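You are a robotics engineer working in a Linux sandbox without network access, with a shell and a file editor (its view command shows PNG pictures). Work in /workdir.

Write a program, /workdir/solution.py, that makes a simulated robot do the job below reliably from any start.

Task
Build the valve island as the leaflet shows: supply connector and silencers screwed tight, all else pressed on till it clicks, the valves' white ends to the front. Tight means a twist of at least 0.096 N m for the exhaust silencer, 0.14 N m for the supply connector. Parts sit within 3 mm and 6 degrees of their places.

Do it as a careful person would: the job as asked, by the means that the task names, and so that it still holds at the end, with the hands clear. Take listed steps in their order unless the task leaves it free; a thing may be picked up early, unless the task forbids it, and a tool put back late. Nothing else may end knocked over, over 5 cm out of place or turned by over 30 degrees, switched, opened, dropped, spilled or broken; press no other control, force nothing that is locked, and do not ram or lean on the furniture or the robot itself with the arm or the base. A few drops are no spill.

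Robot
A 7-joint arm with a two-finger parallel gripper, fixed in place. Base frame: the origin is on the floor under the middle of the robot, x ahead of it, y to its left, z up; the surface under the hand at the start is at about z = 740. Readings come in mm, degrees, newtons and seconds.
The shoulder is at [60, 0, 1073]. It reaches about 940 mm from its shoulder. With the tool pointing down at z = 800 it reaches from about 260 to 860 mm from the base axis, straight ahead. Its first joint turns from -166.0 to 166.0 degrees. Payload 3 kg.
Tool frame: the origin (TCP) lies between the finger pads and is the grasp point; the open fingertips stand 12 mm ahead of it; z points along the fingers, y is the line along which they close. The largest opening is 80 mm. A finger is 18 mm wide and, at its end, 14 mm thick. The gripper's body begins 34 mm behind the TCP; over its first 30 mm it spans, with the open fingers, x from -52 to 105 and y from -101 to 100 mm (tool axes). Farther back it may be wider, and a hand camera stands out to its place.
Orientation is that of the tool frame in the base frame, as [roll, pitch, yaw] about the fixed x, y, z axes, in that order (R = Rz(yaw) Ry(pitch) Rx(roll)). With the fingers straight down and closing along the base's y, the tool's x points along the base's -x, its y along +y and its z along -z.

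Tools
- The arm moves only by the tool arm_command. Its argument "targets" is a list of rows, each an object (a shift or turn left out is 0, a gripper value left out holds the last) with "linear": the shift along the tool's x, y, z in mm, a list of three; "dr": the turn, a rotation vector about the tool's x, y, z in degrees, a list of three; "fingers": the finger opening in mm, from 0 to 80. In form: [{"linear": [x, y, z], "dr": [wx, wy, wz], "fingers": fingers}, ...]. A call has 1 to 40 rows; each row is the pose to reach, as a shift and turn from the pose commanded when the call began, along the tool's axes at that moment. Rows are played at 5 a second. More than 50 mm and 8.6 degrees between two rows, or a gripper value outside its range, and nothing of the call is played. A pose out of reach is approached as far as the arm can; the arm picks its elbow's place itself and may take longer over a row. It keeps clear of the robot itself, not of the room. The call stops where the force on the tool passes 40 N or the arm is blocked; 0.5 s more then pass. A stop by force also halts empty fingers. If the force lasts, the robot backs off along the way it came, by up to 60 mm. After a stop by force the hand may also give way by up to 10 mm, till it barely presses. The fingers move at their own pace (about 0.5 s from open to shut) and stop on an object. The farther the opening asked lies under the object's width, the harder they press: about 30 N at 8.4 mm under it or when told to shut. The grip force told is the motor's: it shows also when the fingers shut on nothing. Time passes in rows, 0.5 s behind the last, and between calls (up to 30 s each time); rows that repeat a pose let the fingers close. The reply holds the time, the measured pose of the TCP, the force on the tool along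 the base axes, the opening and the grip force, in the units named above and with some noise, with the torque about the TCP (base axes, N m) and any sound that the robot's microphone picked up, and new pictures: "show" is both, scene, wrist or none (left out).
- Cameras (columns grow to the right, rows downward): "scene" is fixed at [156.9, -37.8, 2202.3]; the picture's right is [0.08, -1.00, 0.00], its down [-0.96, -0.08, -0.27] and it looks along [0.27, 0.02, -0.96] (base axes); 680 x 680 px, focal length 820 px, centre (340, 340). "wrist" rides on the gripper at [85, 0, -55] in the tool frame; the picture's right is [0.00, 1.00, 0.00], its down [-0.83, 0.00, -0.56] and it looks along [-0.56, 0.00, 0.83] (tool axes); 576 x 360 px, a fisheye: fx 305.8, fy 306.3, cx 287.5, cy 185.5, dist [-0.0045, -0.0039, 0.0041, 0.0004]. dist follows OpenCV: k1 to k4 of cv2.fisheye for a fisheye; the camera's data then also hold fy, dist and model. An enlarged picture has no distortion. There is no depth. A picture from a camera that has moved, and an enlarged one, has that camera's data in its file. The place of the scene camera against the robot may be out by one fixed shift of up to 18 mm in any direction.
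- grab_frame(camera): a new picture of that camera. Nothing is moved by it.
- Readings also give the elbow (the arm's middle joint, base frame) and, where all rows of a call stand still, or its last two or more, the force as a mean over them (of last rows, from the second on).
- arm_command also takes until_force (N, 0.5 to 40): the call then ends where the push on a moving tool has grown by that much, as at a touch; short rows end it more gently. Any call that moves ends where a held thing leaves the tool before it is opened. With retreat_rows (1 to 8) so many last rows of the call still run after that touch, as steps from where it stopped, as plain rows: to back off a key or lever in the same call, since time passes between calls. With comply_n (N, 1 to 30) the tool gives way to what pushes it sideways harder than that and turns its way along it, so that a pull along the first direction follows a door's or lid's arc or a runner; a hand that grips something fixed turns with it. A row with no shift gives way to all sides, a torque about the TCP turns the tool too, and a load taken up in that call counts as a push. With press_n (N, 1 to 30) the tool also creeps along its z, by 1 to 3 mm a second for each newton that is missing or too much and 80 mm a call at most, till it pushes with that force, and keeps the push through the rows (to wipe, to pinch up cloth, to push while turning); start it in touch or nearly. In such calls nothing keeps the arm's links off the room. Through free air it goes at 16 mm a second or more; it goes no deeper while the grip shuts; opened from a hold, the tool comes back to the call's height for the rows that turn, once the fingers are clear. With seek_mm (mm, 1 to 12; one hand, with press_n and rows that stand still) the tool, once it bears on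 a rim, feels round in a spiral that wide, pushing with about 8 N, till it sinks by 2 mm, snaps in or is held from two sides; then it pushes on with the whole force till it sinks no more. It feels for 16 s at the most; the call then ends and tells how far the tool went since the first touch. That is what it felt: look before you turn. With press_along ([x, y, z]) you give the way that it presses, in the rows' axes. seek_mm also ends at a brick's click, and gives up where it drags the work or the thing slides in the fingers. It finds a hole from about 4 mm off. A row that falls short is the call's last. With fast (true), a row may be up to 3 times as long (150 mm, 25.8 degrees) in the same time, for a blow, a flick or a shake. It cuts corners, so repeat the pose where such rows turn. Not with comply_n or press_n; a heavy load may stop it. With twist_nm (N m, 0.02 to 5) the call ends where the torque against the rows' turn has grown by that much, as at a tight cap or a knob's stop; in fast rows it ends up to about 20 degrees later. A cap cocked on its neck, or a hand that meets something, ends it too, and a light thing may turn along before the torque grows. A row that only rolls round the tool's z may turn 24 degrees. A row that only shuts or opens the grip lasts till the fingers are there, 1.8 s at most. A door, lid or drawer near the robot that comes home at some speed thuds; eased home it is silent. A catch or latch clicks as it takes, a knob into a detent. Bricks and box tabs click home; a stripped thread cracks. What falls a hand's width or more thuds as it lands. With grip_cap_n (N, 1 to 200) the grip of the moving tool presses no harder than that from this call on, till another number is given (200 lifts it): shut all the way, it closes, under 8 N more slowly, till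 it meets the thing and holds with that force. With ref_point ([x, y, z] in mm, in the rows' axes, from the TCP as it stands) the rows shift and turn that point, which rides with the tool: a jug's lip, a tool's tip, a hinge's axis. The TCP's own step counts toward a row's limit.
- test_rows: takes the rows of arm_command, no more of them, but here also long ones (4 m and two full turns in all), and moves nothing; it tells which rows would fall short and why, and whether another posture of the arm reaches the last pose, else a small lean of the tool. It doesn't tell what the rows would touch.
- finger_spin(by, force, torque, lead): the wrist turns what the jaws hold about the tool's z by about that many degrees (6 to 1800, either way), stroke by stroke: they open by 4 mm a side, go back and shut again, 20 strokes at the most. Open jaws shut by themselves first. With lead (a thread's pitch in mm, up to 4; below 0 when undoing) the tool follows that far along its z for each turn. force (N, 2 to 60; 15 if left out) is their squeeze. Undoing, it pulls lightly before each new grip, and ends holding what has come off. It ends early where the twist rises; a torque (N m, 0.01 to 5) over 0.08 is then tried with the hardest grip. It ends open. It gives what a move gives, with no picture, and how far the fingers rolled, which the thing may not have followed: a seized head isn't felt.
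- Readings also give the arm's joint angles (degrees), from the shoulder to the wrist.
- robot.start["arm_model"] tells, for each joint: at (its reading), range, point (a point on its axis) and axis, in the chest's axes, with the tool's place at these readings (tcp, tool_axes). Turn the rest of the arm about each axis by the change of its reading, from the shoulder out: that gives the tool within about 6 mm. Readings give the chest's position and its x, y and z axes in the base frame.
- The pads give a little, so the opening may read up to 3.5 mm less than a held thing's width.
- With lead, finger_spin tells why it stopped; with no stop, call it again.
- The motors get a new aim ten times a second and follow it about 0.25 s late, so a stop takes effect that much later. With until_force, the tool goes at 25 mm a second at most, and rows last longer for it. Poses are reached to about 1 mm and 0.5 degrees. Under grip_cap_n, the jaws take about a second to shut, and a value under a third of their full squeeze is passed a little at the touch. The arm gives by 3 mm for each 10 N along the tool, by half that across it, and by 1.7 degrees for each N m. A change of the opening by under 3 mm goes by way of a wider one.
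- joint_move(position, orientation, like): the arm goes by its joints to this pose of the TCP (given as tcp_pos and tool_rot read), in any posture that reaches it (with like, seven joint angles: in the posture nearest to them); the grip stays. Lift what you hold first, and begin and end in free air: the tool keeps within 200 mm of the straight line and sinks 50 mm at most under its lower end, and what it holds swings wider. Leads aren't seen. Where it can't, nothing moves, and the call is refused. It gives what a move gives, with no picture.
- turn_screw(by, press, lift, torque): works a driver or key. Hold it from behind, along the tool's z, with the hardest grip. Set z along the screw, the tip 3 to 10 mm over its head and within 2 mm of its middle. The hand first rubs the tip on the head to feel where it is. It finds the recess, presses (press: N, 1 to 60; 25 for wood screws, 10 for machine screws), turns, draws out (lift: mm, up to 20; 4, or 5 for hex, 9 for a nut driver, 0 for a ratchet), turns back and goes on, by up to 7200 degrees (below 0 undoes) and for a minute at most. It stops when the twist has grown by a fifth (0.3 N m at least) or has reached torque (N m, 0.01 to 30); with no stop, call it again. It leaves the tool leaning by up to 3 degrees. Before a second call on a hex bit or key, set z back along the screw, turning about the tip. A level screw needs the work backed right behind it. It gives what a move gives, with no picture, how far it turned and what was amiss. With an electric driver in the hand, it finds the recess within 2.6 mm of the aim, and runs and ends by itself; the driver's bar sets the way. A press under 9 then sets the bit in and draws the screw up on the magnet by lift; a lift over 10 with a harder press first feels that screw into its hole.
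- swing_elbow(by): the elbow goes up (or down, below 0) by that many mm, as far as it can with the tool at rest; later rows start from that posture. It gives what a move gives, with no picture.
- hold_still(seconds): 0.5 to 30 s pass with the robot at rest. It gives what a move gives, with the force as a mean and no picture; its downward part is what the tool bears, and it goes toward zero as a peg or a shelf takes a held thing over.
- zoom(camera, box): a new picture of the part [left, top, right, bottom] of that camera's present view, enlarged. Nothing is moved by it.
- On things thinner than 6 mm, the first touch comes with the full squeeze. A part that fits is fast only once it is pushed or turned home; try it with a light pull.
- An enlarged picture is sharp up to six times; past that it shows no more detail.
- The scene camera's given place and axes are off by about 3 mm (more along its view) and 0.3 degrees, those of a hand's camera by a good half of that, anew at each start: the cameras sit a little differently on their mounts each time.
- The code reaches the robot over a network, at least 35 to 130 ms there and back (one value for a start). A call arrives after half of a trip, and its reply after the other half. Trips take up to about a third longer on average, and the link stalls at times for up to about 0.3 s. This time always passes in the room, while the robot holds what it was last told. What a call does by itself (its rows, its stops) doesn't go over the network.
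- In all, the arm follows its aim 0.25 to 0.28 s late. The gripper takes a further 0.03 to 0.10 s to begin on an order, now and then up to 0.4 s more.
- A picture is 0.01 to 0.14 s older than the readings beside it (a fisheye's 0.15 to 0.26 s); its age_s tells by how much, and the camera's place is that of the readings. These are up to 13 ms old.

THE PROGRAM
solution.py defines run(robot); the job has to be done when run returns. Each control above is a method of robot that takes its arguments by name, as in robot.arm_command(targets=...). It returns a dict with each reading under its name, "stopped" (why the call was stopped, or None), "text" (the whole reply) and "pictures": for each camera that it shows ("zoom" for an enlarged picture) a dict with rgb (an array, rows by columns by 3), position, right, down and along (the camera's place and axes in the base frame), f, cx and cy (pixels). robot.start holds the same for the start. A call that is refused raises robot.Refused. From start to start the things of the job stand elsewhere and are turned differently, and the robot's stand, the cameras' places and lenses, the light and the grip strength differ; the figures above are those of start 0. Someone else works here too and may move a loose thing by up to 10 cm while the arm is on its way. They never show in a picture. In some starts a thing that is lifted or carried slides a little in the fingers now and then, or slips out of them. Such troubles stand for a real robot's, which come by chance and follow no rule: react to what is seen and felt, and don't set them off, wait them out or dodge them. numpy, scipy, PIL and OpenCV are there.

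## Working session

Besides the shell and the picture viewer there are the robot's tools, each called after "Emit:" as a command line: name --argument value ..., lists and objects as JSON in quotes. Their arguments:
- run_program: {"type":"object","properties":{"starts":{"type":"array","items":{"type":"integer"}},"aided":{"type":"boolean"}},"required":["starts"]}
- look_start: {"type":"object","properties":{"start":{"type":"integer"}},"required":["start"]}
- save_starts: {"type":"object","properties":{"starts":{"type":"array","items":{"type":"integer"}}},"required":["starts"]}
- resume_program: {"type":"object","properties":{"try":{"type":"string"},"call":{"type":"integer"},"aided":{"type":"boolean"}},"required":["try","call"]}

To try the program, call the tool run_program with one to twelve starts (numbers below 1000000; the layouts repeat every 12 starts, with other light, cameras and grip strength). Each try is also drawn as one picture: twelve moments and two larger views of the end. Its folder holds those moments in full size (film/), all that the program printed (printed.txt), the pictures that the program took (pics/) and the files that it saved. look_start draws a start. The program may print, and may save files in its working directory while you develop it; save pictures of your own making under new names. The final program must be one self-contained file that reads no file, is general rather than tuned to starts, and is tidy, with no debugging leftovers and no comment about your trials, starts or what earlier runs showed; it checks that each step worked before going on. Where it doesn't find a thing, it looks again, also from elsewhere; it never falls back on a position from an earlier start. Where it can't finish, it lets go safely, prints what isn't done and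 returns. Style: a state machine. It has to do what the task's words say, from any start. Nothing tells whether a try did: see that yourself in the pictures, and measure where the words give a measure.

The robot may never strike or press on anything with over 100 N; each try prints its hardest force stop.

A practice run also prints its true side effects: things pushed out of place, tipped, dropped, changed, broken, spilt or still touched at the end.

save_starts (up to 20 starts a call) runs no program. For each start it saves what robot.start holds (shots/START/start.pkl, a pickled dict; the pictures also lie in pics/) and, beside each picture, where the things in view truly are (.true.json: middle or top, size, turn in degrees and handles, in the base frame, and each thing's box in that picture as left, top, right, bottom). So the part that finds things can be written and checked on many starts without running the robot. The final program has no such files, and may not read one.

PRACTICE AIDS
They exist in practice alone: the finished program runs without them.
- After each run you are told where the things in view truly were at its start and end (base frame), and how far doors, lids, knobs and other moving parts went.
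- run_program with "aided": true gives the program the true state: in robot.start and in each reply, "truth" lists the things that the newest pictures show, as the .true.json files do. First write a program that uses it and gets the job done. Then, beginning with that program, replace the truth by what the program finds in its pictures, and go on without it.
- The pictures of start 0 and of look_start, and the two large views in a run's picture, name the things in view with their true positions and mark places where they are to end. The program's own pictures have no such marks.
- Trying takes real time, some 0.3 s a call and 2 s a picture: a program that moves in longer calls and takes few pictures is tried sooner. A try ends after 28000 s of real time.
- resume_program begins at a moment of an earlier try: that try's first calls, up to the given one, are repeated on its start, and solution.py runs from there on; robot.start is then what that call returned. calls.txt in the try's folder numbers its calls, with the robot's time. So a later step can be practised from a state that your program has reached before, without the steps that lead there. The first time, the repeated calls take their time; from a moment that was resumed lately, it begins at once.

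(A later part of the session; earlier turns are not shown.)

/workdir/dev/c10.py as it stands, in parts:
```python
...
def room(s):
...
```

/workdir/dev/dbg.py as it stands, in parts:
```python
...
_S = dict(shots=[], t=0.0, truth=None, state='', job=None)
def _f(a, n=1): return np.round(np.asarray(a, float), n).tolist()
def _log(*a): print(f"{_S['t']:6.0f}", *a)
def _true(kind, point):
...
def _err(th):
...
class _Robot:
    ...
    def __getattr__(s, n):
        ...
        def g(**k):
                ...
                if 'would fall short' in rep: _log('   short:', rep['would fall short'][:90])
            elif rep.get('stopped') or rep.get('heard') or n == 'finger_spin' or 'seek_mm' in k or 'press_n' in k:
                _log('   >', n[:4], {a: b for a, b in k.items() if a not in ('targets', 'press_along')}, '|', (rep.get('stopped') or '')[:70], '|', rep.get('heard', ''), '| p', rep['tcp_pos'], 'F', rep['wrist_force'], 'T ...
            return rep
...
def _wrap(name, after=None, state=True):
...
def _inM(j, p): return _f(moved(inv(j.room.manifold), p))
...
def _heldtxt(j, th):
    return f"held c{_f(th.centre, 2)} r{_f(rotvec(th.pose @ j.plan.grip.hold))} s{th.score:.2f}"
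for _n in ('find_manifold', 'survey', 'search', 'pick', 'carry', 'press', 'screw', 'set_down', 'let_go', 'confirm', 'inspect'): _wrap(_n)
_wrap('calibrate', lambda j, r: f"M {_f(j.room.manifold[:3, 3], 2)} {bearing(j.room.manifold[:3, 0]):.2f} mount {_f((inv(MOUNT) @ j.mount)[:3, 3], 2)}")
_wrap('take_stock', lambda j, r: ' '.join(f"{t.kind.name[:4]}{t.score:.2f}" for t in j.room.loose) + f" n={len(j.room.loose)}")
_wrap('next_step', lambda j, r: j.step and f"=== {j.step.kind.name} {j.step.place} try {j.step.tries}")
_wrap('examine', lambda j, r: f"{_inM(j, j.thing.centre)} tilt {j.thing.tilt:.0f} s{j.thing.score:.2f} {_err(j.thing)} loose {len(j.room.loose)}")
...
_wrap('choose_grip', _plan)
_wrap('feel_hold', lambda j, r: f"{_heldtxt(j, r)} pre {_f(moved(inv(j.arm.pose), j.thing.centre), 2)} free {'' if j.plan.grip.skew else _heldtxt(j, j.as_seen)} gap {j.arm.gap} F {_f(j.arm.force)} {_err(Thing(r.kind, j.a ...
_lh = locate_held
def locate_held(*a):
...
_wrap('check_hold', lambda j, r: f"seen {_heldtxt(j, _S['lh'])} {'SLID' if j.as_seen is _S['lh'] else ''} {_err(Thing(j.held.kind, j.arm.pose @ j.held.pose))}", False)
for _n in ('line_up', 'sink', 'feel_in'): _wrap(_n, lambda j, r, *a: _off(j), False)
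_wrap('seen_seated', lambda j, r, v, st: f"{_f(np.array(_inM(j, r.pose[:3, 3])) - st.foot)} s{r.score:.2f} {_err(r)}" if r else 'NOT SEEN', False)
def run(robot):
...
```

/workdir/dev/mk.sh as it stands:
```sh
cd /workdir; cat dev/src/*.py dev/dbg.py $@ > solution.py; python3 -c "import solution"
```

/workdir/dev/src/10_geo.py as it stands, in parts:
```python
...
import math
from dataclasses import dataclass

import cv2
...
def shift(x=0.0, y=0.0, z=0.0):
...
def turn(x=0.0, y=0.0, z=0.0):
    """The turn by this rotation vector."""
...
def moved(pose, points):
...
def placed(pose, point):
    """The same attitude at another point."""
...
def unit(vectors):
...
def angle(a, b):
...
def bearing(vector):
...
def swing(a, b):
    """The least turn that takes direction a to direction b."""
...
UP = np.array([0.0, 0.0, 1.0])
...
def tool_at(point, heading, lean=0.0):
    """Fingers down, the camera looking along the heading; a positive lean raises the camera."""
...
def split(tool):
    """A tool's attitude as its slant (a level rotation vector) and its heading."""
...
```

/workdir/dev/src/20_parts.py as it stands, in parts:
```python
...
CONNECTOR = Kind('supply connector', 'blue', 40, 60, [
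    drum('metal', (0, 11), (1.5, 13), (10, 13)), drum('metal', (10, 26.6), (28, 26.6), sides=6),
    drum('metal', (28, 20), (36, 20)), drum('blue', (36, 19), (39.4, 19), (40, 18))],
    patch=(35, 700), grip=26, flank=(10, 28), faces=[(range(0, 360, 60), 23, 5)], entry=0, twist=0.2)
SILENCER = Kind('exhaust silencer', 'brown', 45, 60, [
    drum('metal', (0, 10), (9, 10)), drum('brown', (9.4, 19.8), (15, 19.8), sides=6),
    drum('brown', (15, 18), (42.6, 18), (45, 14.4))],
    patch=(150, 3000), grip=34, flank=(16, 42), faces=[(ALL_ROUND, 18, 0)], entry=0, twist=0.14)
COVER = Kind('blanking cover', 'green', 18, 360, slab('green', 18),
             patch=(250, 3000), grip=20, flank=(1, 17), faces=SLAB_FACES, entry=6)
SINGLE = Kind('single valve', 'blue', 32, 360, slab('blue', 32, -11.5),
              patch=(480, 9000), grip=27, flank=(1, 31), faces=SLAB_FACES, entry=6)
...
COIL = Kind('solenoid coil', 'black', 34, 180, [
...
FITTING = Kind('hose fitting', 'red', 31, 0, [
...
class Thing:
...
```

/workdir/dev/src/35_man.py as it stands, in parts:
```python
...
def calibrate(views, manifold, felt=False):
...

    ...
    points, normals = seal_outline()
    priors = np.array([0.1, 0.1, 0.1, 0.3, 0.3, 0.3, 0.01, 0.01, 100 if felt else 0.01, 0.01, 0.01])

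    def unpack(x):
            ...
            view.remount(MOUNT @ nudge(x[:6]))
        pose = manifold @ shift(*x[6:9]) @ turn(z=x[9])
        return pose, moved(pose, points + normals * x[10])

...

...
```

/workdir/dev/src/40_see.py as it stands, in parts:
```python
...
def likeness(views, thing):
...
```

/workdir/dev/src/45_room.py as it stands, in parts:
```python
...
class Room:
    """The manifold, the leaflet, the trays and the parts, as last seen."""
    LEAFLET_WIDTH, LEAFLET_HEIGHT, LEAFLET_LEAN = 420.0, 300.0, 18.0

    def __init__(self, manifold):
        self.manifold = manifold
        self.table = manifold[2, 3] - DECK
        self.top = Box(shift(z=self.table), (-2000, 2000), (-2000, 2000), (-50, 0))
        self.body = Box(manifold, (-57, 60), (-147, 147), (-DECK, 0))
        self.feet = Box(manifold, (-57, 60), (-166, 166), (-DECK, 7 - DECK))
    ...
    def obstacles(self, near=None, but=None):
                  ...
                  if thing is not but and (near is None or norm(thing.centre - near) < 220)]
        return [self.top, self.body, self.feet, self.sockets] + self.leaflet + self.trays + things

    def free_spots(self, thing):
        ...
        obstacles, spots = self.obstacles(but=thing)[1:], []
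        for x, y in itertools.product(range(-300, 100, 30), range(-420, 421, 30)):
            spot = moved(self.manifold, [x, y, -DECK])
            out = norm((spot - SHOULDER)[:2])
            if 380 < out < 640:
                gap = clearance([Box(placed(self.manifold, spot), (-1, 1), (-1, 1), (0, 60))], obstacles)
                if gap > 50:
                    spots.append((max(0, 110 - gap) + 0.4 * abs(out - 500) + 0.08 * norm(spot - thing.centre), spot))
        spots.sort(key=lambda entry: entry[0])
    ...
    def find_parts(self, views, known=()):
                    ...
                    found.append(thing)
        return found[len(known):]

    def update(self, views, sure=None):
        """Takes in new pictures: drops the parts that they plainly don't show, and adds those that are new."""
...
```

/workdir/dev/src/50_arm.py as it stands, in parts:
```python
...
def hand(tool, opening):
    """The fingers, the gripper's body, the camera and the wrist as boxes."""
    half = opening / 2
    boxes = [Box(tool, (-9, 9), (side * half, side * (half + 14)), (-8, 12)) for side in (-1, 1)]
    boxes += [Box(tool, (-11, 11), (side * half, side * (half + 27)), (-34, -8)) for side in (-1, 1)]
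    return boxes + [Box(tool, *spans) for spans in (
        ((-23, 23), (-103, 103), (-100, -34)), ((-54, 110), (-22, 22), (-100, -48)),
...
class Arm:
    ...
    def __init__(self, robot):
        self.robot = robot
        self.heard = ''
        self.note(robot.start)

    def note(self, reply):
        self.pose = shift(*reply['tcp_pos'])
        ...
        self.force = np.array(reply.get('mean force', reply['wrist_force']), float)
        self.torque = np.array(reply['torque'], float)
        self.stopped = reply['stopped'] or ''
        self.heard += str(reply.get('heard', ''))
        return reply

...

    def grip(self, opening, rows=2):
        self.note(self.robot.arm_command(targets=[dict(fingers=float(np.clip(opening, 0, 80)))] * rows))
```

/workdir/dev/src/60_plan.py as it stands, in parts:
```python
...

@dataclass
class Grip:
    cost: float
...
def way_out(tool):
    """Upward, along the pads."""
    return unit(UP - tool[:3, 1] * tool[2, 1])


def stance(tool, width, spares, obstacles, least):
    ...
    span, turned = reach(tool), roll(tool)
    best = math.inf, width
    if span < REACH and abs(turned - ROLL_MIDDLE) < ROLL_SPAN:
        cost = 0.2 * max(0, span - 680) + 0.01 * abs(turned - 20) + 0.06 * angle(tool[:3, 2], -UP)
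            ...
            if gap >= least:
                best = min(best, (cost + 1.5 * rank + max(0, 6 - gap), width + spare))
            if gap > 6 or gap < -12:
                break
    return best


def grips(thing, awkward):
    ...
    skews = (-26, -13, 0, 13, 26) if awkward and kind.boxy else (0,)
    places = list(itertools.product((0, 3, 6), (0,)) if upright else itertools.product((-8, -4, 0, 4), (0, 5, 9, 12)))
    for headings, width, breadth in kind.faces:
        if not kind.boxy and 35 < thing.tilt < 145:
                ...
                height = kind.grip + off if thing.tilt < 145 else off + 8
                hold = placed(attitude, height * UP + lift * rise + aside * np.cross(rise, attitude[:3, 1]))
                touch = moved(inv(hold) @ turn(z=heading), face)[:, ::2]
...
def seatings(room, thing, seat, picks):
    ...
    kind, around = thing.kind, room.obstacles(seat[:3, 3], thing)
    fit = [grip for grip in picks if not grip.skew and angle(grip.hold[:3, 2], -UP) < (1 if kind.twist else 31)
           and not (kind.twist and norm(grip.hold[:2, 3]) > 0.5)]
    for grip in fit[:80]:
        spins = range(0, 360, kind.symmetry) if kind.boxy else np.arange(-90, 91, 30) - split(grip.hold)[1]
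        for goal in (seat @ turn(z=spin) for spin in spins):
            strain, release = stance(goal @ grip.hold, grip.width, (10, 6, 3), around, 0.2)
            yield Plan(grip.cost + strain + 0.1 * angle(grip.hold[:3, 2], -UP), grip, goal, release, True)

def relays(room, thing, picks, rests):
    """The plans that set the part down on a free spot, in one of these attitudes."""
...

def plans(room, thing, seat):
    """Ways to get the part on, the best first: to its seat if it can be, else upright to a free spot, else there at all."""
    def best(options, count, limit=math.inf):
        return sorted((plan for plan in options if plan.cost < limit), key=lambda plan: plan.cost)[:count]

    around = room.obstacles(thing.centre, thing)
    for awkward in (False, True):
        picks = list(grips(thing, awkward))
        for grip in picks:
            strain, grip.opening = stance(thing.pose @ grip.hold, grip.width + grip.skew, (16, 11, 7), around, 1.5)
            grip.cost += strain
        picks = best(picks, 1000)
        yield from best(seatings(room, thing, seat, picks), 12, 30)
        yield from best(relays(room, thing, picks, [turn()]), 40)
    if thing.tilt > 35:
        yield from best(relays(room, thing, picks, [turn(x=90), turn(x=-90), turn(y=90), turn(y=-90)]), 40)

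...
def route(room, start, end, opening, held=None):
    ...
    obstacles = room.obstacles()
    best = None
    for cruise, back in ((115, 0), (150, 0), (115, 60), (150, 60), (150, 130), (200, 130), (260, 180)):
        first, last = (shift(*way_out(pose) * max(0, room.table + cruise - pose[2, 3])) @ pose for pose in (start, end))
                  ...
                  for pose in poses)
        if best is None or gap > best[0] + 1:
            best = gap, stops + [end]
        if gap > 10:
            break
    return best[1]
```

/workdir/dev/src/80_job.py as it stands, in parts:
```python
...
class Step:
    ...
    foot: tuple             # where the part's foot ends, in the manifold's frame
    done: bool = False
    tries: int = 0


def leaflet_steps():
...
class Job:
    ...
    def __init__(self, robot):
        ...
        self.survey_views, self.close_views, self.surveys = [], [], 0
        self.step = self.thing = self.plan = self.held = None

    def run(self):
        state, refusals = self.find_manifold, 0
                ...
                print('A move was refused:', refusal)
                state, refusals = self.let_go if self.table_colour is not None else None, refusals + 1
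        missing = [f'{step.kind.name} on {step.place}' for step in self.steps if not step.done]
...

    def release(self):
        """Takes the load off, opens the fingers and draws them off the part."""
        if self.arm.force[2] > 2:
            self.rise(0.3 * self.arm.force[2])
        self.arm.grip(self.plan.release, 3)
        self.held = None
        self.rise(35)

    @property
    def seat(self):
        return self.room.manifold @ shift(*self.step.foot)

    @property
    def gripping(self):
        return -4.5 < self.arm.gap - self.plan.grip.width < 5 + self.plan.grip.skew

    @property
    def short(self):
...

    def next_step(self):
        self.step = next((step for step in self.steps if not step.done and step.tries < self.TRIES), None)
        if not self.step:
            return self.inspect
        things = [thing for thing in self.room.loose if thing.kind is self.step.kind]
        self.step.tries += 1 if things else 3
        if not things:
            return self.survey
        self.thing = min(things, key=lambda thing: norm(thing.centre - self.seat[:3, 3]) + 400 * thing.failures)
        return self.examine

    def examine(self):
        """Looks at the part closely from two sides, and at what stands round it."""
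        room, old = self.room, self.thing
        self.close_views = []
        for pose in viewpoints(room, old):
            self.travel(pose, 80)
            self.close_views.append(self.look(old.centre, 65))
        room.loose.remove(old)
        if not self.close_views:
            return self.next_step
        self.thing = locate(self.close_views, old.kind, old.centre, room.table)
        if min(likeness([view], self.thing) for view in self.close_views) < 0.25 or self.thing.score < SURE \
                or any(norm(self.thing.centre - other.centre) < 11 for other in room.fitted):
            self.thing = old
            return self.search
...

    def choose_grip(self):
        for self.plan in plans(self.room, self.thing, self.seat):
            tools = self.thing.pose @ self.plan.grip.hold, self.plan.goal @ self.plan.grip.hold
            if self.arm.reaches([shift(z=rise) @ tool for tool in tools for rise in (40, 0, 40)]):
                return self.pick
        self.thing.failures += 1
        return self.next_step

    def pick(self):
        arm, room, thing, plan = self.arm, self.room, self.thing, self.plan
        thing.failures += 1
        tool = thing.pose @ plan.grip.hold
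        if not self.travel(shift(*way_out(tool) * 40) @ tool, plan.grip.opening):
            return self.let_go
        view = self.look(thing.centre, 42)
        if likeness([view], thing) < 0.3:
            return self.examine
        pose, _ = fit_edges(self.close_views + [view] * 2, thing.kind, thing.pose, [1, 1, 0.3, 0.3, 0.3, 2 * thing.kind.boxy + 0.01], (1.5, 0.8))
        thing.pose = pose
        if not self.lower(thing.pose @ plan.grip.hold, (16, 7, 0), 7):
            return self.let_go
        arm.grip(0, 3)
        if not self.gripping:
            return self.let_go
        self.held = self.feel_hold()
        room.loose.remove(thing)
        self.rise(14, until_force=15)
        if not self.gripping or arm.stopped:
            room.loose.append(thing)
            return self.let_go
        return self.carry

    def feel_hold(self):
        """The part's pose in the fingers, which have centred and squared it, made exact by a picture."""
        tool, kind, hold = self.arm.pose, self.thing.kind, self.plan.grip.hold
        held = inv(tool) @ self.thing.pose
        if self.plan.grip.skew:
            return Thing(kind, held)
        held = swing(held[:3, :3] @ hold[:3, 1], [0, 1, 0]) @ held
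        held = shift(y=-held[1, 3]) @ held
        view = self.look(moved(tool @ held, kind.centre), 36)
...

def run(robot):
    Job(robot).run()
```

```bash
cd /workdir; python3 - <<'EOF'
import re
def sub(f,a,b):
    s=open(f).read(); assert s.count(a)==1,(f,a,s.count(a)); open(f,'w').write(s.replace(a,b))
f='dev/src/35_man.py'
sub(f,"0.01, 0.01, 100 if felt else 0.01, 0.01, 0.01])","0.01, 0.01, 0.01, 0.01, 0.01])")
sub(f,"pose = manifold @ shift(*x[6:9]) @ turn(z=x[9])","pose = manifold @ shift(x[6], x[7], 0 if felt else x[8]) @ turn(z=x[9])")
f='dev/src/45_room.py'
sub(f,"""    LEAFLET_WIDTH, LEAFLET_HEIGHT, LEAFLET_LEAN = 420.0, 300.0, 18.0
""","""    LEAFLET_WIDTH, LEAFLET_HEIGHT, LEAFLET_LEAN = 420.0, 300.0, 18.0
    BEHIND, ASIDE = 450.0, 635.0    # the hand keeps within this much of the manifold: walls may stand beyond
""")
sub(f,"(-2000, 2000), (-50, 0))\n","""(-2000, 2000), (-50, -0.6))
        self.walls = [Box(manifold, (self.BEHIND, 900), (-900, 900), (-DECK, 900))]
        self.walls += [Box(manifold, (-900, 900), (side * self.ASIDE, side * 900), (-DECK, 900)) for side in (-1, 1)]
""")
sub(f,"self.sockets] + self.leaflet + self.trays + things","self.sockets] + self.walls + self.leaflet + self.trays + things")
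sub(f,"itertools.product(range(-300, 100, 30), range(-420, 421, 30))","itertools.product(range(-240, 100, 20), range(-400, 401, 20))")
sub(f,"if 380 < out < 640:","if 340 < out < 640:")
sub(f,"spots.append((max(0, 110 - gap) + 0.4 * abs(out - 500) + 0.08 * norm(spot - thing.centre), spot))",
"""edge = max(0, -x - 180) + max(0, abs(y) - 300)
                    spots.append((max(0, 110 - gap) + 0.3 * abs(out - 500) + 0.6 * edge
                                  + 0.08 * norm(spot - thing.centre), spot))""")
f='dev/src/50_arm.py'
sub(f,"""    half = opening / 2
    boxes = [Box(tool, (-9, 9), (side * half, side * (half + 14)), (-8, 12)) for side in (-1, 1)]
    boxes += [Box(tool, (-11, 11), (side * half, side * (half + 27)), (-34, -8)) for side in (-1, 1)]
""","""    boxes = []
    for side in (-1, 1):
        knuckle = tool @ shift(0, side * (opening / 2 + 14.3), -4)
        boxes += [Box(knuckle, (-9, 9), (0, -side * 14.3), (0, 16)),
                  Box(knuckle @ turn(x=side * 30), (-11, 11), (0, -side * 13), (-30, 0))]
""")
sub(f,"""        self.heard = ''
        self.note(robot.start)
""","""        self.heard = ''
        self.pops = []          # where the tool was when a part was heard to come loose
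        self.note(robot.start)
""")
sub(f,"""        self.torque = np.array(reply['torque'], float)
        self.stopped = reply['stopped'] or ''
        self.heard += str(reply.get('heard', ''))
""","""        self.joints = reply['joint angles']
        self.stopped = reply['stopped'] or ''
        self.heard += str(reply.get('heard', ''))
        if 'pop' in str(reply.get('heard', '')):
            self.pops.append(self.point)
""")
sub(f,"""    def grip(self, opening, rows=2):
        self.note(self.robot.arm_command(targets=[dict(fingers=float(np.clip(opening, 0, 80)))] * rows))
""","""    def grip(self, opening, rows=2, **options):
        self.note(self.robot.arm_command(targets=[dict(fingers=float(np.clip(opening, 0, 80)))] * rows, **options))

    @property
    def twisted(self):
        \"\"\"Whether the elbow has wandered far from its place over the line to the hand.\"\"\"
        return max(abs(self.joints[0] - bearing(self.point - SHOULDER)), abs(self.joints[2])) > 65

    def untwist(self):
        angles = Rotation.from_matrix(self.pose[:3, :3]).as_euler('xyz', degrees=True)
        like = [bearing(self.point - SHOULDER), 0, 0, 120, 0, 60, -roll(self.pose)]
        self.note(self.robot.joint_move(position=self.point.tolist(), orientation=angles.tolist(), like=like))
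""")
f='dev/src/60_plan.py'
sub(f,"""    places = list(itertools.product((0, 3, 6), (0,)) if upright else itertools.product((-8, -4, 0, 4), (0, 5, 9, 12)))
""","""    places = list(itertools.product((0, 3, 6), (0,)) if upright else itertools.product((-8, -4, 0, 4), (0, 3, 6)))
    floor = thing.lowest - thing.pose[2, 3]
""")
sub(f,"""                hold = placed(attitude, height * UP + lift * rise""","""                tips = 12 * abs(up @ attitude[:3, 2]) + 9 * abs(up @ attitude[:3, 0])
                lift += 0 if upright else max(0, floor + 1.2 + tips - height * up[2])
                hold = placed(attitude, height * UP + lift * rise""")
sub(f,"""    fit = [grip for grip in picks if not grip.skew and angle(grip.hold[:3, 2], -UP) < (1 if kind.twist else 31)
           and not (kind.twist and norm(grip.hold[:2, 3]) > 0.5)]
""","""    fit = [grip for grip in picks if not grip.skew and angle(grip.hold[:3, 2], -UP) < (1 if kind.twist else 31)
           and not (kind.twist and norm(grip.hold[:2, 3]) > 0.5) and thing.tilt < 35]
""")
sub(f,"grip.width, (10, 6, 3), around, 0.2)","grip.width, (10, 6, 0), around, 1.2)")
sub(f,'''def plans(room, thing, seat):
    """Ways to get the part on, the best first: to its seat if it can be, else upright to a free spot, else there at all."""
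    def best(options, count, limit=math.inf):
        return sorted((plan for plan in options if plan.cost < limit), key=lambda plan: plan.cost)[:count]

''','''def best(options, count, limit=math.inf):
    return sorted((option for option in options if option.cost < limit), key=lambda option: option.cost)[:count]


def plans(room, thing, seat):
    """Ways to get the part on, the best first: to its seat if it can be, else upright to a free spot, else there at all."""
''')
sub(f,"[turn(x=90), turn(x=-90), turn(y=90), turn(y=-90)]), 40)","ON_A_SIDE), 40)")
sub(f,"@dataclass\nclass Grip:","ON_A_SIDE = [turn(x=90), turn(x=-90), turn(y=90), turn(y=-90)]\n\n\n@dataclass\nclass Grip:")
sub(f,"    return unit(UP - tool[:3, 1] * tool[2, 1])\n","    return pad_frame(tool)[:3, 2]\n")
s=open(f).read()
s=s.replace("    best = math.inf, width\n","    found = math.inf, width\n").replace("best = min(best, (cost","found = min(found, (cost").replace("                break\n    return best\n","                break\n    return found\n")
s=s.replace("    best = None\n    for cruise","    found = None\n    for cruise").replace("if best is None or gap > best[0] + 1:\n            best = gap","if found is None or gap > found[0] + 1:\n            found = gap").replace("return best[1]","return found[1]")
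s=s.replace("def best(options","def cheapest(options").replace("best(picks","cheapest(picks").replace("from best(","from cheapest(")
open(f,'w').write(s)
EOF
grep -n "best" dev/src/60_plan.py
cat > dev/c11.py <<'EOF'
exec(open('/workdir/dev/c10.py').read().split("if __name__")[0])
for s in eval(sys.argv[1]):
  for k in (CONNECTOR,SILENCER,FITTING,COIL,COVER,SINGLE):
    st=next(t for t in leaflet_steps() if t.kind is k); line=[]
    for name,rest in (('x90',turn(x=90)),('y90',turn(y=90)),('y-90',turn(y=-90)),('inv',turn(x=180))):
      if not k.boxy and name[0]=='y': continue
      out=[]
      for yaw in (0,70,160,250):
        R,M=room(s); seat=M@shift(*st.foot); pose=M@shift(-150,-200,0)@turn(z=yaw)@rest; pose=shift(z=R.table-Thing(k,pose).lowest)@pose
        R.loose=[t for t in R.loose if norm(t.centre-pose[:3,3])>90]; seq=''
        for n in range(4):
            th=Thing(k,pose); p=next(plans(R,th,seat),None)
            if p is None: seq+='X'; break
            if p.seated: seq+='S'; break
            seq+='u' if p.goal[2,2]>0.9 else 'l'; 
            if n==0: seq+=f"{angle((pose@p.grip.hold)[:3,2],-UP):.0f}c{p.cost:.0f}"
            pose=p.goal
        out.append(seq)
      line.append(name+':'+','.join(out))
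    print(s,k.name[:6],' '.join(line))
EOF
time python3 dev/c11.py "(12,14)"; time python3 dev/c10.py "range(12,24)" v | cut -c1-400
```

```text
33:    """What it costs to stand there with the fingers open round this width, and the best opening for it."""
112:    """Ways to get the part on, the best first: to its seat if it can be, else upright to a free spot, else there at all."""
Still running in the background as job /tmp/bash_jobs.1000/0bc884fa3615 (pid 2776).
```

```bash
cd /workdir; python3 - <<'EOF'
s=open('dev/src/80_job.py').read()
def sub(a,b):
    global s
    assert s.count(a)==1,(a,s.count(a)); s=s.replace(a,b)
sub("""    done: bool = False
    tries: int = 0
""","""    done: bool = False
    tries: int = 0
    thing: Thing = None     # the part that was put there
""")
sub("""        self.step = self.thing = self.plan = self.held = None
""","""        self.step = self.thing = self.plan = self.held = None
        self.balks = 0      # how often the held part could not be brought where it should go
""")
sub("state, refusals = self.let_go if self.table_colour is not None else None, refusals + 1","state, refusals = self.recover if self.step else self.find_manifold, refusals + 1")
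i=s.index("    def release(self):"); j=s.index("    @property\n    def seat")
s=s[:i]+'''    def release(self):
        """Takes the load off and draws the fingers off the part: opened, or all but slack where there is no room."""
        arm = self.arm
        if arm.force[2] > 2:
            self.rise(0.3 * arm.force[2])
        self.held = None
        if self.plan.release > self.plan.grip.width:
            arm.grip(self.plan.release, 3)
            self.rise(35)
        else:
            clear = shift(*way_out(arm.pose) * 35) @ arm.pose
            arm.grip(0, 4, grip_cap_n=1)
            if not arm.move(clear, 3):
                arm.move(clear, 3)
            arm.grip(40, grip_cap_n=200)

'''+s[j:]
i=s.index("    def next_step(self):"); j=s.index("    def examine(self):")
s=s[:i]+'''    def next_step(self):
        arm, room = self.arm, self.room
        while arm.pops:
            point = arm.pops.pop()
            for step in self.steps:
                if step.thing and not step.kind.twist and norm((step.thing.centre - point)[:2]) < 62:
                    step.done = False
        self.step = next((step for step in self.steps if not step.done and step.tries < self.TRIES), None)
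        if not self.step:
            return self.inspect
        if arm.twisted:
            heading = bearing(room.manifold[:3, 3] - SHOULDER)
            if self.travel(tool_at(moved(shift(*SHOULDER) @ turn(z=heading), [420, 0, -60]), heading)):
                arm.untwist()
        self.step.tries += 1
        if self.step.thing:
            return self.feel_top
        things = [thing for thing in room.loose if thing.kind is self.step.kind]
        if not things:
            self.step.tries += 2
            return self.survey
        self.thing = min(things, key=lambda thing: norm(thing.centre - self.seat[:3, 3]) + 400 * thing.failures)
        return self.examine

'''+s[j:]
i=s.index("    def choose_grip(self):"); j=s.index("\n\ndef run(robot)")
s=s[:i]+'''    def choose_grip(self):
        for self.plan in plans(self.room, self.thing, self.seat):
            tools = self.thing.pose @ self.plan.grip.hold, self.plan.goal @ self.plan.grip.hold
            if self.arm.reaches([shift(z=rise) @ tool for tool in tools for rise in (40, 0, 40)]):
                return self.pick
        self.thing.failures += 1
        return self.next_step

    def pick(self):
        arm, room, thing, plan = self.arm, self.room, self.thing, self.plan
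        thing.failures += 1
        tool = thing.pose @ plan.grip.hold
        if not self.travel(shift(*way_out(tool) * 40) @ tool, plan.grip.opening):
            return self.recover
        view = self.look(thing.centre, 42)
        if likeness([view], thing) < 0.3:
            return self.examine
        slack = [1, 1, 0.3, 0.3, 0.3, 2 if thing.kind.boxy else 0.01]
        thing.pose, _ = fit_edges(self.close_views + [view] * 2, thing.kind, thing.pose, slack, (1.5, 0.8))
        if self.lower(thing.pose @ plan.grip.hold, (16, 7, 0), 7):
            arm.grip(0, 3)
            if self.gripping:
                self.held, self.balks = self.feel_hold(), 0
                room.loose.remove(thing)
                return self.carry if self.rise(14, until_force=15) else self.let_go
            arm.grip(plan.grip.opening, 3)
        return self.recover

    def feel_hold(self):
        """The part's pose in the fingers, which have centred and squared it, made exact by a picture."""
        tool, kind = self.arm.pose, self.thing.kind
        held = inv(tool) @ self.thing.pose
        centre = moved(held, kind.centre) * [1, 0, 1]
        if self.plan.grip.skew:
            return Thing(kind, held)
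        held = shift(*centre) @ swing(held[:3, :3] @ self.plan.grip.hold[:3, 1], [0, 1, 0]) @ placed(held, 0) @ shift(*-kind.centre)
        view = self.look(moved(tool, centre), 36)
        pose, _ = fit_edges([view], kind, tool @ held, [0.5, 0.1, 0.05, 0.2, 0.3, 0.2], (1.5, 0.8, 0.6), pad_frame(tool))
        return Thing(kind, inv(tool) @ pose)

    def check_hold(self):
        """Follows a part that has slid in the fingers; False if the plan no longer suits the way it is held."""
        kind, plan = self.held.kind, self.plan
        seen = locate_held(self.look(self.in_hand.centre, 40), self.held)
        if seen is self.held:
            return True
        self.held = seen
        tool = plan.goal @ inv(seen.pose)
        if plan.seated and kind.twist and (angle(tool[:3, 2], -UP) > 2.5 or norm((tool - plan.goal)[:2, 3]) > 1.5):
            return False
        return clearance(hand(tool, max(plan.release, self.arm.gap)), self.room.obstacles(tool[:3, 3])) > 0

    def carry(self):
        above = shift(z=55 if self.plan.seated else 30) @ self.plan.goal @ inv(self.held.pose)
        if not self.travel(above) or not self.gripping or not (self.plan.grip.skew or self.check_hold()):
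            return self.recover
        if not self.plan.seated:
            return self.set_down
        return self.screw if self.held.kind.twist else self.press

    def line_up(self):
        """Brings the part down to just over its seat; False if it touched something on the way."""
        tool = self.plan.goal @ inv(self.held.pose)
        entry = self.held.kind.entry - self.step.foot[2]
        return self.lower(tool, entry + np.array([20, 12, 6, 2]), 6) and self.gripping

    def sink(self, depth, force):
        """Goes straight down till the part stands this far over its goal or the push has grown to the force."""
        self.arm.move(shift(z=depth) @ self.plan.goal @ inv(self.held.pose), 1.2, until_force=force)

    def feel_in(self, force):
        self.arm.play([self.arm.pose] * 2, press_n=force, seek_mm=3, press_along=(-self.arm.pose[2, :3]).tolist())

    def press(self):
        arm = self.arm
        if not self.line_up():
            return self.recover
        arm.heard = ''
        self.sink(-4, 12)
        if 'snap' not in arm.heard and self.gripping:
            self.feel_in(18)
        if 'snap' not in arm.heard:
            return self.recover
        self.release()
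        return self.confirm

    def screw(self):
        arm, kind = self.arm, self.held.kind
        if not self.line_up():
            return self.recover
        self.sink(1, 5)
        if self.short > 7.5:
            self.feel_in(8)
        if self.short > 7.5 or not self.gripping:
            return self.recover
        for _ in range(7):
            arm.note(self.robot.finger_spin(by=360, force=15, torque=kind.twist, lead=THREAD))
            if arm.stopped:
                break
        if 'torque' not in arm.stopped:
            return self.unscrew
        self.held = None
        arm.grip(self.plan.grip.width + 16)
        self.rise(35)
        return self.confirm

    def unscrew(self):
        """Takes a part out again that did not go home."""
        arm, kind = self.arm, self.step.kind
        self.held = None
        self.travel(self.plan.goal @ shift(z=30) @ self.plan.grip.hold, self.plan.grip.width + 16)
        self.lower(self.plan.goal @ self.plan.grip.hold, (12, 3), 7)
        arm.note(self.robot.finger_spin(by=-1800, force=30, torque=2 * kind.twist, lead=-THREAD))
        arm.grip(self.plan.grip.width + 16)
        self.rise(35)
        self.thing = Thing(kind, shift(z=6) @ self.seat)
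        return self.search

    def set_down(self):
        if self.lower(self.plan.goal @ inv(self.held.pose), (14, 6), 4):
            self.sink(-8, 3)
        self.thing = self.in_hand
        self.release()
        self.room.loose.append(self.thing)
        self.step.tries += 1
        return self.examine if self.step.tries < self.TRIES else self.next_step

    # -- after a mishap

    def recover(self):
        """Backs off. A part that is still held goes to a free spot; one that is lost is looked for."""
        if not self.held:
            self.rise(40)
            return self.next_step
        self.balks += 1
        if not self.gripping or self.balks > 3 or not self.rise(30, until_force=15):
            return self.let_go
        grip = replace(self.plan.grip, cost=0, hold=inv(self.held.pose))
        for rests in ([turn()], ON_A_SIDE):
            for plan in cheapest(relays(self.room, self.in_hand, [grip], rests), 10):
                if self.arm.reaches([shift(z=rise) @ plan.goal @ grip.hold for rise in (40, 0)]):
                    self.plan = plan
                    return self.carry
        return self.let_go

    def let_go(self):
        """Opens the fingers where they are, but not before what they hold rests on something."""
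        arm = self.arm
        if self.gripping and arm.force[2] < 2:
            arm.move(shift(z=self.room.table - 8 - self.in_hand.lowest) @ arm.pose, 3, until_force=4)
        self.thing, self.held = self.in_hand, None
        arm.grip(self.plan.grip.width + 6, 3)
        self.rise(40)
        return self.search

    # -- checking

    def seen_seated(self, views, step):
        """Whether the pictures show the step's part in its place."""
        seat = self.room.manifold @ shift(*step.foot)
        starts = [seat @ turn(z=spin) for spin in ((0, 20, 40) if step.kind.twist else (0,))]
        slack = [1, 1, 1, 1, 1, 8 if step.kind.twist else 1]
        pose, support = max((fit_edges(views, step.kind, start, slack, (2.5, 1.5, 0.8)) for start in starts),
                            key=lambda fit: fit[1])
        score = 0.6 * likeness(views, Thing(step.kind, pose)) + 0.6 * support
        return norm(pose[:3, 3] - seat[:3, 3]) < 2.2 and score > 0.35

    def confirm(self):
        step = self.step
        step.thing = Thing(step.kind, self.seat)
        self.room.fitted.append(step.thing)
        self.arm.grip(60)
        step.done = self.seen_seated([self.look(step.thing.centre, 42)], step)
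        return self.next_step

    def feel_top(self):
        """Where there is doubt of a part, presses on it with the shut fingers, which also tells its height."""
        arm, step = self.arm, self.step
        tools = [tool_at(moved(self.seat, [0, 0, step.kind.height + 12]), bearing(self.seat[:3, 0]) + heading)
                 for heading in (0, 90)]
        around = self.room.obstacles(step.thing.centre, step.thing)
        tool = max(tools, key=lambda tool: clearance(hand(shift(z=-2) @ tool, 0), around))
        self.travel(shift(z=30) @ tool, 0)
        touched = not self.lower(tool, (14, 5), 4) or not arm.move(shift(z=-8) @ tool, 1.2, until_force=3 if step.kind.twist else 12)
        over = arm.point[2] - tool[2, 3]
        self.rise(35)
        step.done = abs(over) < 2.2
        if step.done:
            return self.next_step
        self.room.fitted.remove(step.thing)
        self.thing, step.thing = step.thing, None
        return self.unscrew if touched and step.kind.twist else self.search

    def inspect(self):
        """A last look at the whole island, which leaves the hand clear of it."""
        manifold = self.room.manifold
        self.overlook(manifold[:3, 3], bearing(manifold[:3, 0]), 25, 330)
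        return None
'''+s[j:]
sub('''    @property
    def short(self):
        """How far the held part still stands over its goal."""
        return (self.arm.pose @ self.held.pose)[2, 3] - self.plan.goal[2, 3]
''','''    @property
    def in_hand(self):
        return Thing(self.held.kind, self.arm.pose @ self.held.pose)

    @property
    def short(self):
        """How far the held part still stands over its goal."""
        return self.in_hand.pose[2, 3] - self.plan.goal[2, 3]
''')
sub("@dataclass\nclass Step:","THREAD = 1.5    # the ports' pitch\n\n\n@dataclass\nclass Step:")
open('dev/src/80_job.py','w').write(s)
s=open('dev/src/10_geo.py').read(); open('dev/src/10_geo.py','w').write(s.replace("import dataclass\n","import dataclass, replace\n"))
s=open('dev/dbg.py').read()
sub("'set_down', 'let_go', 'confirm', 'inspect')","'set_down', 'let_go', 'recover', 'unscrew', 'feel_top', 'inspect')")
sub("""try {j.step.tries}")""","""try {j.step.tries} J{_f(j.arm.joints, 0)}")
_wrap('confirm', lambda j, r: f"done {j.step.done} {_err(j.step.thing)}")""")
i=s.index("_wrap('feel_hold'"); j=s.index("for _n in ('line_up'")
s=s[:i]+'''def _slide(j):
    t = _true(j.held.kind, j.in_hand.centre)
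    return f"true-in-tool {_f(moved(inv(j.arm.pose), t['centre']))} tilt {t['tilt']}" if t else ''
def _fh(j, r):
    _S['h0'] = r; h = j.held; j.held = r; t = _slide(j); j.held = h
    return f"{_heldtxt(j, r)} {t} gap {j.arm.gap}"
_wrap('feel_hold', _fh, False)
_wrap('check_hold', lambda j, r: f"{'same' if j.held is _S['h0'] else 'SLID'} {_heldtxt(j, j.held)} {_slide(j)} ownTilt {j.in_hand.tilt:.0f} gap {j.arm.gap}", False)
'''+s[j:]
i=s.index("_wrap('seen_seated'"); j=s.index("def run(robot)")
s=s[:i]+s[j:]
sub("'seek_mm' in k or 'press_n' in k:","'seek_mm' in k or 'press_n' in k or n == 'joint_move':")
sub(", rep['text'][-230:] if 'seek_mm' in k else '')",")")
sub("[:70]","[:110]")
open('dev/dbg.py','w').write(s)
EOF
cat /tmp/bash_jobs.1000/0bc884fa3615/stdout /tmp/bash_jobs.1000/0bc884fa3615/stderr
```

```text
33:    """What it costs to stand there with the fingers open round this width, and the best opening for it."""
112:    """Ways to get the part on, the best first: to its seat if it can be, else upright to a free spot, else there at all."""
```

```bash
cd /workdir; cat > dev/e8.py <<'EOF'

def run(robot):
    j = Job(_Robot(robot)); _S['job'] = j
    pick = lambda kind, n: next(s for s in j.steps if s.kind is kind and s.place.endswith(str(n)))
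    j.steps = [pick(SINGLE, 2), pick(COIL, 1), pick(COIL, 2), pick(FITTING, 1), pick(FITTING, 2)]
    try:
        j.run(); arm = j.arm; M = j.room.manifold; H = bearing(M[:3, 0]); R = j.robot
        def top(st):
            j.step = st; arm.heard = ''
            if st.thing: j.feel_top()
            _log('TOP', st.kind.name, st.place, 'heard', arm.heard, 'done', st.done)
        for st in j.steps[1:]: top(st)
        for st, w, h, z in ((j.steps[0], 18, 0, 36), (j.steps[4], 14, 0, 28)):
            tool = tool_at(moved(M @ shift(*st.foot), [0, 0, z]), H + h); j.travel(shift(z=30) @ tool, w + 6); j.lower(tool, (12, 5, 0), 6)
            arm.grip(0, 4); base = arm.pose.copy(); out = []; arm.heard = ''
            for dz in (1, 2, 3, 4, 5, 6, 7, 8, 10):
                arm.play([shift(z=dz) @ base] * 4); out.append((round(float(arm.point[2] - base[2, 3]), 1), round(float(arm.force[2]), 1), arm.heard))
                if arm.heard: break
            _log('PULL', st.kind.name, out); arm.heard = ''
            arm.move(shift(z=-4) @ base, 1.2, until_force=12); _log('   back', arm.heard, _f(arm.force), _f(arm.point - base[:3, 3]))
            j.rise(0.3 * max(0, arm.force[2])); arm.grip(w + 6, 3); j.rise(35)
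        # push coil 1 sideways till it pops
        tool = tool_at(moved(M, [42, 68 + 9 + 14 + 5, 34 + 4]), H); j.travel(shift(z=30) @ tool, 0); j.lower(tool, (12, 0), 6); out = []; arm.heard = ''
        for dy in np.arange(3, 12, 0.7):
            arm.play([shift(*-dy * M[:3, 1]) @ tool] * 4); out.append((round(float(_inM(j, arm.point)[1]), 1), round(float(arm.force @ M[:3, 1]), 1), arm.heard))
            if arm.heard: break
        _log('SIDE', out); arm.move(tool, 2); j.rise(35); top(j.steps[1])
        # posture
        j.travel(tool_at(moved(shift(*SHOULDER) @ turn(z=H), [420, 0, -60]), H)); _log('J', arm.joints); arm.untwist(); _log('J', arm.joints)
        # the cover on its side and upside down
        j.step = Step(COVER, 'x', (0, 0, 0)); j.thing = next(t for t in j.room.loose if t.kind is COVER)
        for n in range(2):
            j.examine()
            picks = list(grips(j.thing, False)); around = j.room.obstacles(j.thing.centre, j.thing)
            for g in picks:
                c, g.opening = stance(j.thing.pose @ g.hold, g.width, (16, 11, 7), around, 1.5); g.cost += c
            ps = cheapest(relays(j.room, j.thing, cheapest(picks, 1000), [turn()] if not n and len(picks) and j.thing.centre[2] > 752 else [turn(x=90)]), 30)
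            j.plan = next(p for p in ps if arm.reaches([j.thing.pose @ p.grip.hold, p.goal @ p.grip.hold]))
            state = j.pick
            while state.__name__ in ('pick', 'carry', 'set_down'): state = state()
        j.examine(); j.inspect()
    finally:
        pickle.dump(_S['shots'], open('shots.pkl', 'wb')); print('\n' * 3 + ' ' * 1400)
EOF
sh dev/mk.sh dev/e8.py; sleep 200; cat /tmp/bash_jobs.1000/0bc884fa3615/stdout /tmp/bash_jobs.1000/0bc884fa3615/stderr
```

```text
33:    """What it costs to stand there with the fingers open round this width, and the best opening for it."""
112:    """Ways to get the part on, the best first: to its seat if it can be, else upright to a free spot, else there at all."""
```

```bash
cd /workdir; kill -- -$(cat /tmp/bash_jobs.1000/0bc884fa3615/pid); cat > dev/c12.py <<'EOF'
exec(open('/workdir/dev/c10.py').read().split("if __name__")[0])
import cProfile,pstats
k=FITTING; R,M=room(12); seat=M@shift(-41,68,-10); pose=M@shift(-150,-200,0)@turn(z=70)@turn(x=90); pose=shift(z=R.table-Thing(k,pose).lowest)@pose
R.loose=[t for t in R.loose if norm(t.centre-pose[:3,3])>90]
cProfile.run('p=next(plans(R,Thing(k,pose),seat),None)','/tmp/prof'); pstats.Stats('/tmp/prof').sort_stats('cumtime').print_stats(14)
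print(p.cost,p.goal[2,2],angle((pose@p.grip.hold)[:3,2],-UP),p.grip.hold[:3,3])
EOF
timeout 300 python3 dev/c12.py | cut -c1-140 | tail -24; uptime
```

```text
         2249640 function calls (2231418 primitive calls) in 2.508 seconds

   Ordered by: cumulative time
   List reduced from 149 to 14 due to restriction <14>

   ncalls  tottime  percall  cumtime  percall filename:lineno(function)
        1    0.000    0.000    2.508    2.508 {built-in method builtins.exec}
        1    0.000    0.000    2.508    2.508 <string>:1(<module>)
        2    0.001    0.001    2.508    1.254 /workdir/dev/src/60_plan.py:111(plans)
        1    0.000    0.000    2.508    2.508 {built-in method builtins.next}
     2344    0.020    0.000    1.881    0.001 /workdir/dev/src/60_plan.py:32(stance)
26293/8071    0.011    0.000    1.783    0.000 {built-in method builtins.sorted}
        7    0.000    0.000    1.781    0.254 /workdir/dev/src/60_plan.py:107(cheapest)
     1693    0.001    0.000    1.779    0.001 /workdir/dev/src/60_plan.py:108(<genexpr>)
     1947    0.026    0.000    1.773    0.001 /workdir/dev/src/60_plan.py:93(relays)
     4438    0.273    0.000    0.983    0.000 /workdir/dev/src/45_room.py:28(clearance)
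     2653    0.043    0.000    0.524    0.000 /workdir/dev/src/50_arm.py:26(hand)
     2344    0.006    0.000    0.516    0.000 /workdir/dev/src/50_arm.py:9(roll)
     2344    0.012    0.000    0.506    0.000 /workdir/dev/src/10_geo.py:81(split)


6.223425357966286 6.123233995736766e-17 0.0 [-5.63337528e-16  9.20000000e+00  2.50000000e+01]
 18:46:28 up  2:24,  0 users,  load average: 1.00, 0.96, 0.65
```

```bash
cd /workdir; cat > dev/c12.py <<'EOF'
exec(open('/workdir/dev/c10.py').read().split("if __name__")[0])
k=FITTING; R,M=room(12); seat=M@shift(-41,68,-10); pose=M@shift(-150,-200,0)@turn(z=70)@turn(x=90); pose=shift(z=R.table-Thing(k,pose).lowest)@pose
R.loose=[t for t in R.loose if norm(t.centre-pose[:3,3])>90]; th=Thing(k,pose); ob=R.obstacles(th.centre,th)
for g in grips(th,False):
    if angle(g.hold[:3,2],-UP)<62:
        t=pose@g.hold; gl=shift(400,-200,R.table)@g.hold
        print(g.hold[:3,3].round(1),round(angle(g.hold[:3,2],-UP)),round(angle(t[:3,2],-UP)),'camup',t[2,0]>0,'roll',round(roll(t)),'reach',round(reach(t)),'gap',round(clearance(hand(t,30),ob),1),round(clearance(hand(t,30),ob[:1]),1),'down',round(clearance(hand(gl,30),ob[:1]),1))
EOF
python3 dev/c12.py | head -50
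```

```text
[ 0.  8. 17.] 30 60 camup False roll 189 reach 597 gap -74.3 -55.7 down 2.7
[ 0.  8. 21.] 30 60 camup False roll 189 reach 601 gap -74.3 -55.7 down 6.7
[ 0.  8. 25.] 30 60 camup False roll 189 reach 605 gap -74.3 -55.7 down 10.7
[ 0.  8. 29.] 30 60 camup False roll 189 reach 609 gap -74.3 -55.7 down 14.7
[ 0.   8.8 17. ] 40 50 camup False roll 189 reach 560 gap -55.6 -37.0 down 2.6
[ 0.   8.8 21. ] 40 50 camup False roll 189 reach 564 gap -55.6 -37.0 down 6.6
[ 0.   8.8 25. ] 40 50 camup False roll 189 reach 568 gap -55.6 -37.0 down 10.6
[ 0.   9.2 17. ] 50 40 camup False roll 189 reach 522 gap -35.8 -17.2 down 3.0
[ 0.   9.2 21. ] 50 40 camup False roll 189 reach 526 gap -35.8 -17.2 down 7.0
[ 0.   9.2 25. ] 50 40 camup False roll 189 reach 529 gap -35.8 -17.2 down 11.0
[ 0.   9.1 17. ] 60 30 camup False roll 189 reach 483 gap -19.7 1.8 down -5.2
[ 0.   9.1 21. ] 60 30 camup False roll 189 reach 487 gap -20.9 1.8 down -1.2
[ 0.   9.1 25. ] 60 30 camup False roll 189 reach 491 gap -20.9 1.8 down 2.8
[ 0.   9.1 29. ] 60 30 camup False roll 189 reach 494 gap -20.9 1.8 down 6.8
[-0.   9.1 17. ] 60 30 camup True roll 9 reach 483 gap 1.8 1.8 down -53.7
[-0.   9.1 21. ] 60 30 camup True roll 9 reach 487 gap 1.8 1.8 down -49.7
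[-0.   9.1 25. ] 60 30 camup True roll 9 reach 491 gap 1.6 1.8 down -45.7
[-0.   9.1 29. ] 60 30 camup True roll 9 reach 494 gap -1.0 1.8 down -41.7
[-0.   9.2 17. ] 50 40 camup True roll 9 reach 522 gap -4.0 1.8 down -35.8
[-0.   9.2 21. ] 50 40 camup True roll 9 reach 526 gap -4.0 1.8 down -31.8
[-0.   9.2 25. ] 50 40 camup True roll 9 reach 529 gap -4.0 1.8 down -27.8
[-0.   8.8 17. ] 40 50 camup True roll 9 reach 560 gap -12.7 1.8 down -16.3
[-0.   8.8 21. ] 40 50 camup True roll 9 reach 564 gap -12.7 1.8 down -12.3
[-0.   8.8 25. ] 40 50 camup True roll 9 reach 568 gap -12.7 1.8 down -8.3
[-0.  8. 17.] 30 60 camup True roll 9 reach 597 gap -25.8 -7.2 down 2.7
[-0.  8. 21.] 30 60 camup True roll 9 reach 601 gap -27.3 -7.2 down 6.7
[-0.  8. 25.] 30 60 camup True roll 9 reach 605 gap -29.3 -7.2 down 10.7
[-0.  8. 29.] 30 60 camup True roll 9 reach 609 gap -31.3 -7.2 down 14.7
```

```bash
cd /workdir; python3 - <<'EOF'
s=open('dev/src/60_plan.py').read()
i=s.index("def relays("); j=s.index("def cheapest")
s=s[:i]+'''def rightings(room, thing):
    """The grips of a lying part in which it can be stood on the table."""
    return [grip for grip in grips(thing, False) if abs(grip.hold[2, 1]) < 0.1 and angle(grip.hold[:3, 2], -UP) < 62
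            and clearance(hand(shift(z=room.table) @ grip.hold, 60), [room.top]) > 1.5]


def relays(room, thing, picks, rests):
    """The plans that set the part down on a free spot, in one of these attitudes; if lying, so that it can be righted."""
    spots = room.free_spots(thing)[:2]
    for rest in rests:
        rest = shift(z=-Thing(thing.kind, rest).lowest) @ rest
        fit = [grip for grip in picks if abs((rest @ grip.hold)[2, 1]) < 0.1 and angle((rest @ grip.hold)[:3, 2], -UP) < 62
               and clearance(hand(shift(z=room.table) @ rest @ grip.hold, 60), [room.top]) > 1.5]
        lying = rest[2, 2] < 0.5
        onward = rightings(room, Thing(thing.kind, rest)) if fit and lying else []
        for spot, yaw in itertools.product(spots if fit else (), range(-180, 180, 30)):
            around, goal = room.obstacles(spot, thing), placed(room.manifold, spot) @ turn(z=yaw) @ rest
            later = min([40 * lying] + [stance(goal @ grip.hold, grip.width, (16,), around, 1.5)[0] for grip in onward])
            for grip in fit[:40]:
                strain, release = stance(goal @ grip.hold, grip.width + grip.skew, (16,), around, 1.5)
                yield Plan(grip.cost + strain + later + 0.01 * abs(yaw) * thing.kind.boxy, grip, goal, release, False)


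'''+s[j:]
open('dev/src/60_plan.py','w').write(s)
EOF
sed -i 's/for yaw in (0,70,160,250):/for yaw in (70,200):/' dev/c11.py; (timeout 500 python3 -u dev/c11.py "(12,)" & timeout 500 python3 -u dev/c11.py "(14,)"; wait)
```

```text
14 supply x90:l0c9uS,u30c13S inv:l60c18uS,X
12 supply x90:l0c9uS,u30c13S inv:l40c19uS,l40c19uS
14 exhaus x90:l0c7uS,u30c12S inv:X,X
12 exhaus x90:l0c10uS,u30c12S inv:X,X
14 hose f x90:l0c14uS,u30c17S inv:X,X
12 hose f x90:l0c14uS,u30c17S inv:X,X
14 soleno x90:l0c8uS,u30c9S y90:u30c10S,u30c9S y-90:u30c8S,l0c6uS inv:l60c19uS,X
12 soleno x90:l0c8uS,u30c8S y90:l30c10uS,u30c9S y-90:u30c8S,l0c16uS inv:l40c21uS,l40c20uS
14 blanki x90:l0c10uS,u30c18S y90:u60c11S,u30c16S y-90:u60c9S,l0c6uS inv:l30c15uS,l30c14uS
12 blanki x90:l0c10uS,u30c18S y90:l0c8uS,u30c16S y-90:u60c9S,l0c9uS inv:l30c20uS,l30c14uS
14 single x90:l0c7uS,u30c10S y90:u60c11S,u30c10S y-90:u30c9S,l0c6uS inv:l60c14uS,l30c14uS
12 single x90:l0c7uS,u30c9S y90:l0c7uS,u30c10S y-90:u60c8S,l10c12uS inv:l40c16uS,l30c14uS
```

```bash
cd /workdir; sh dev/mk.sh dev/e8.py
```

```text
(no output)
```

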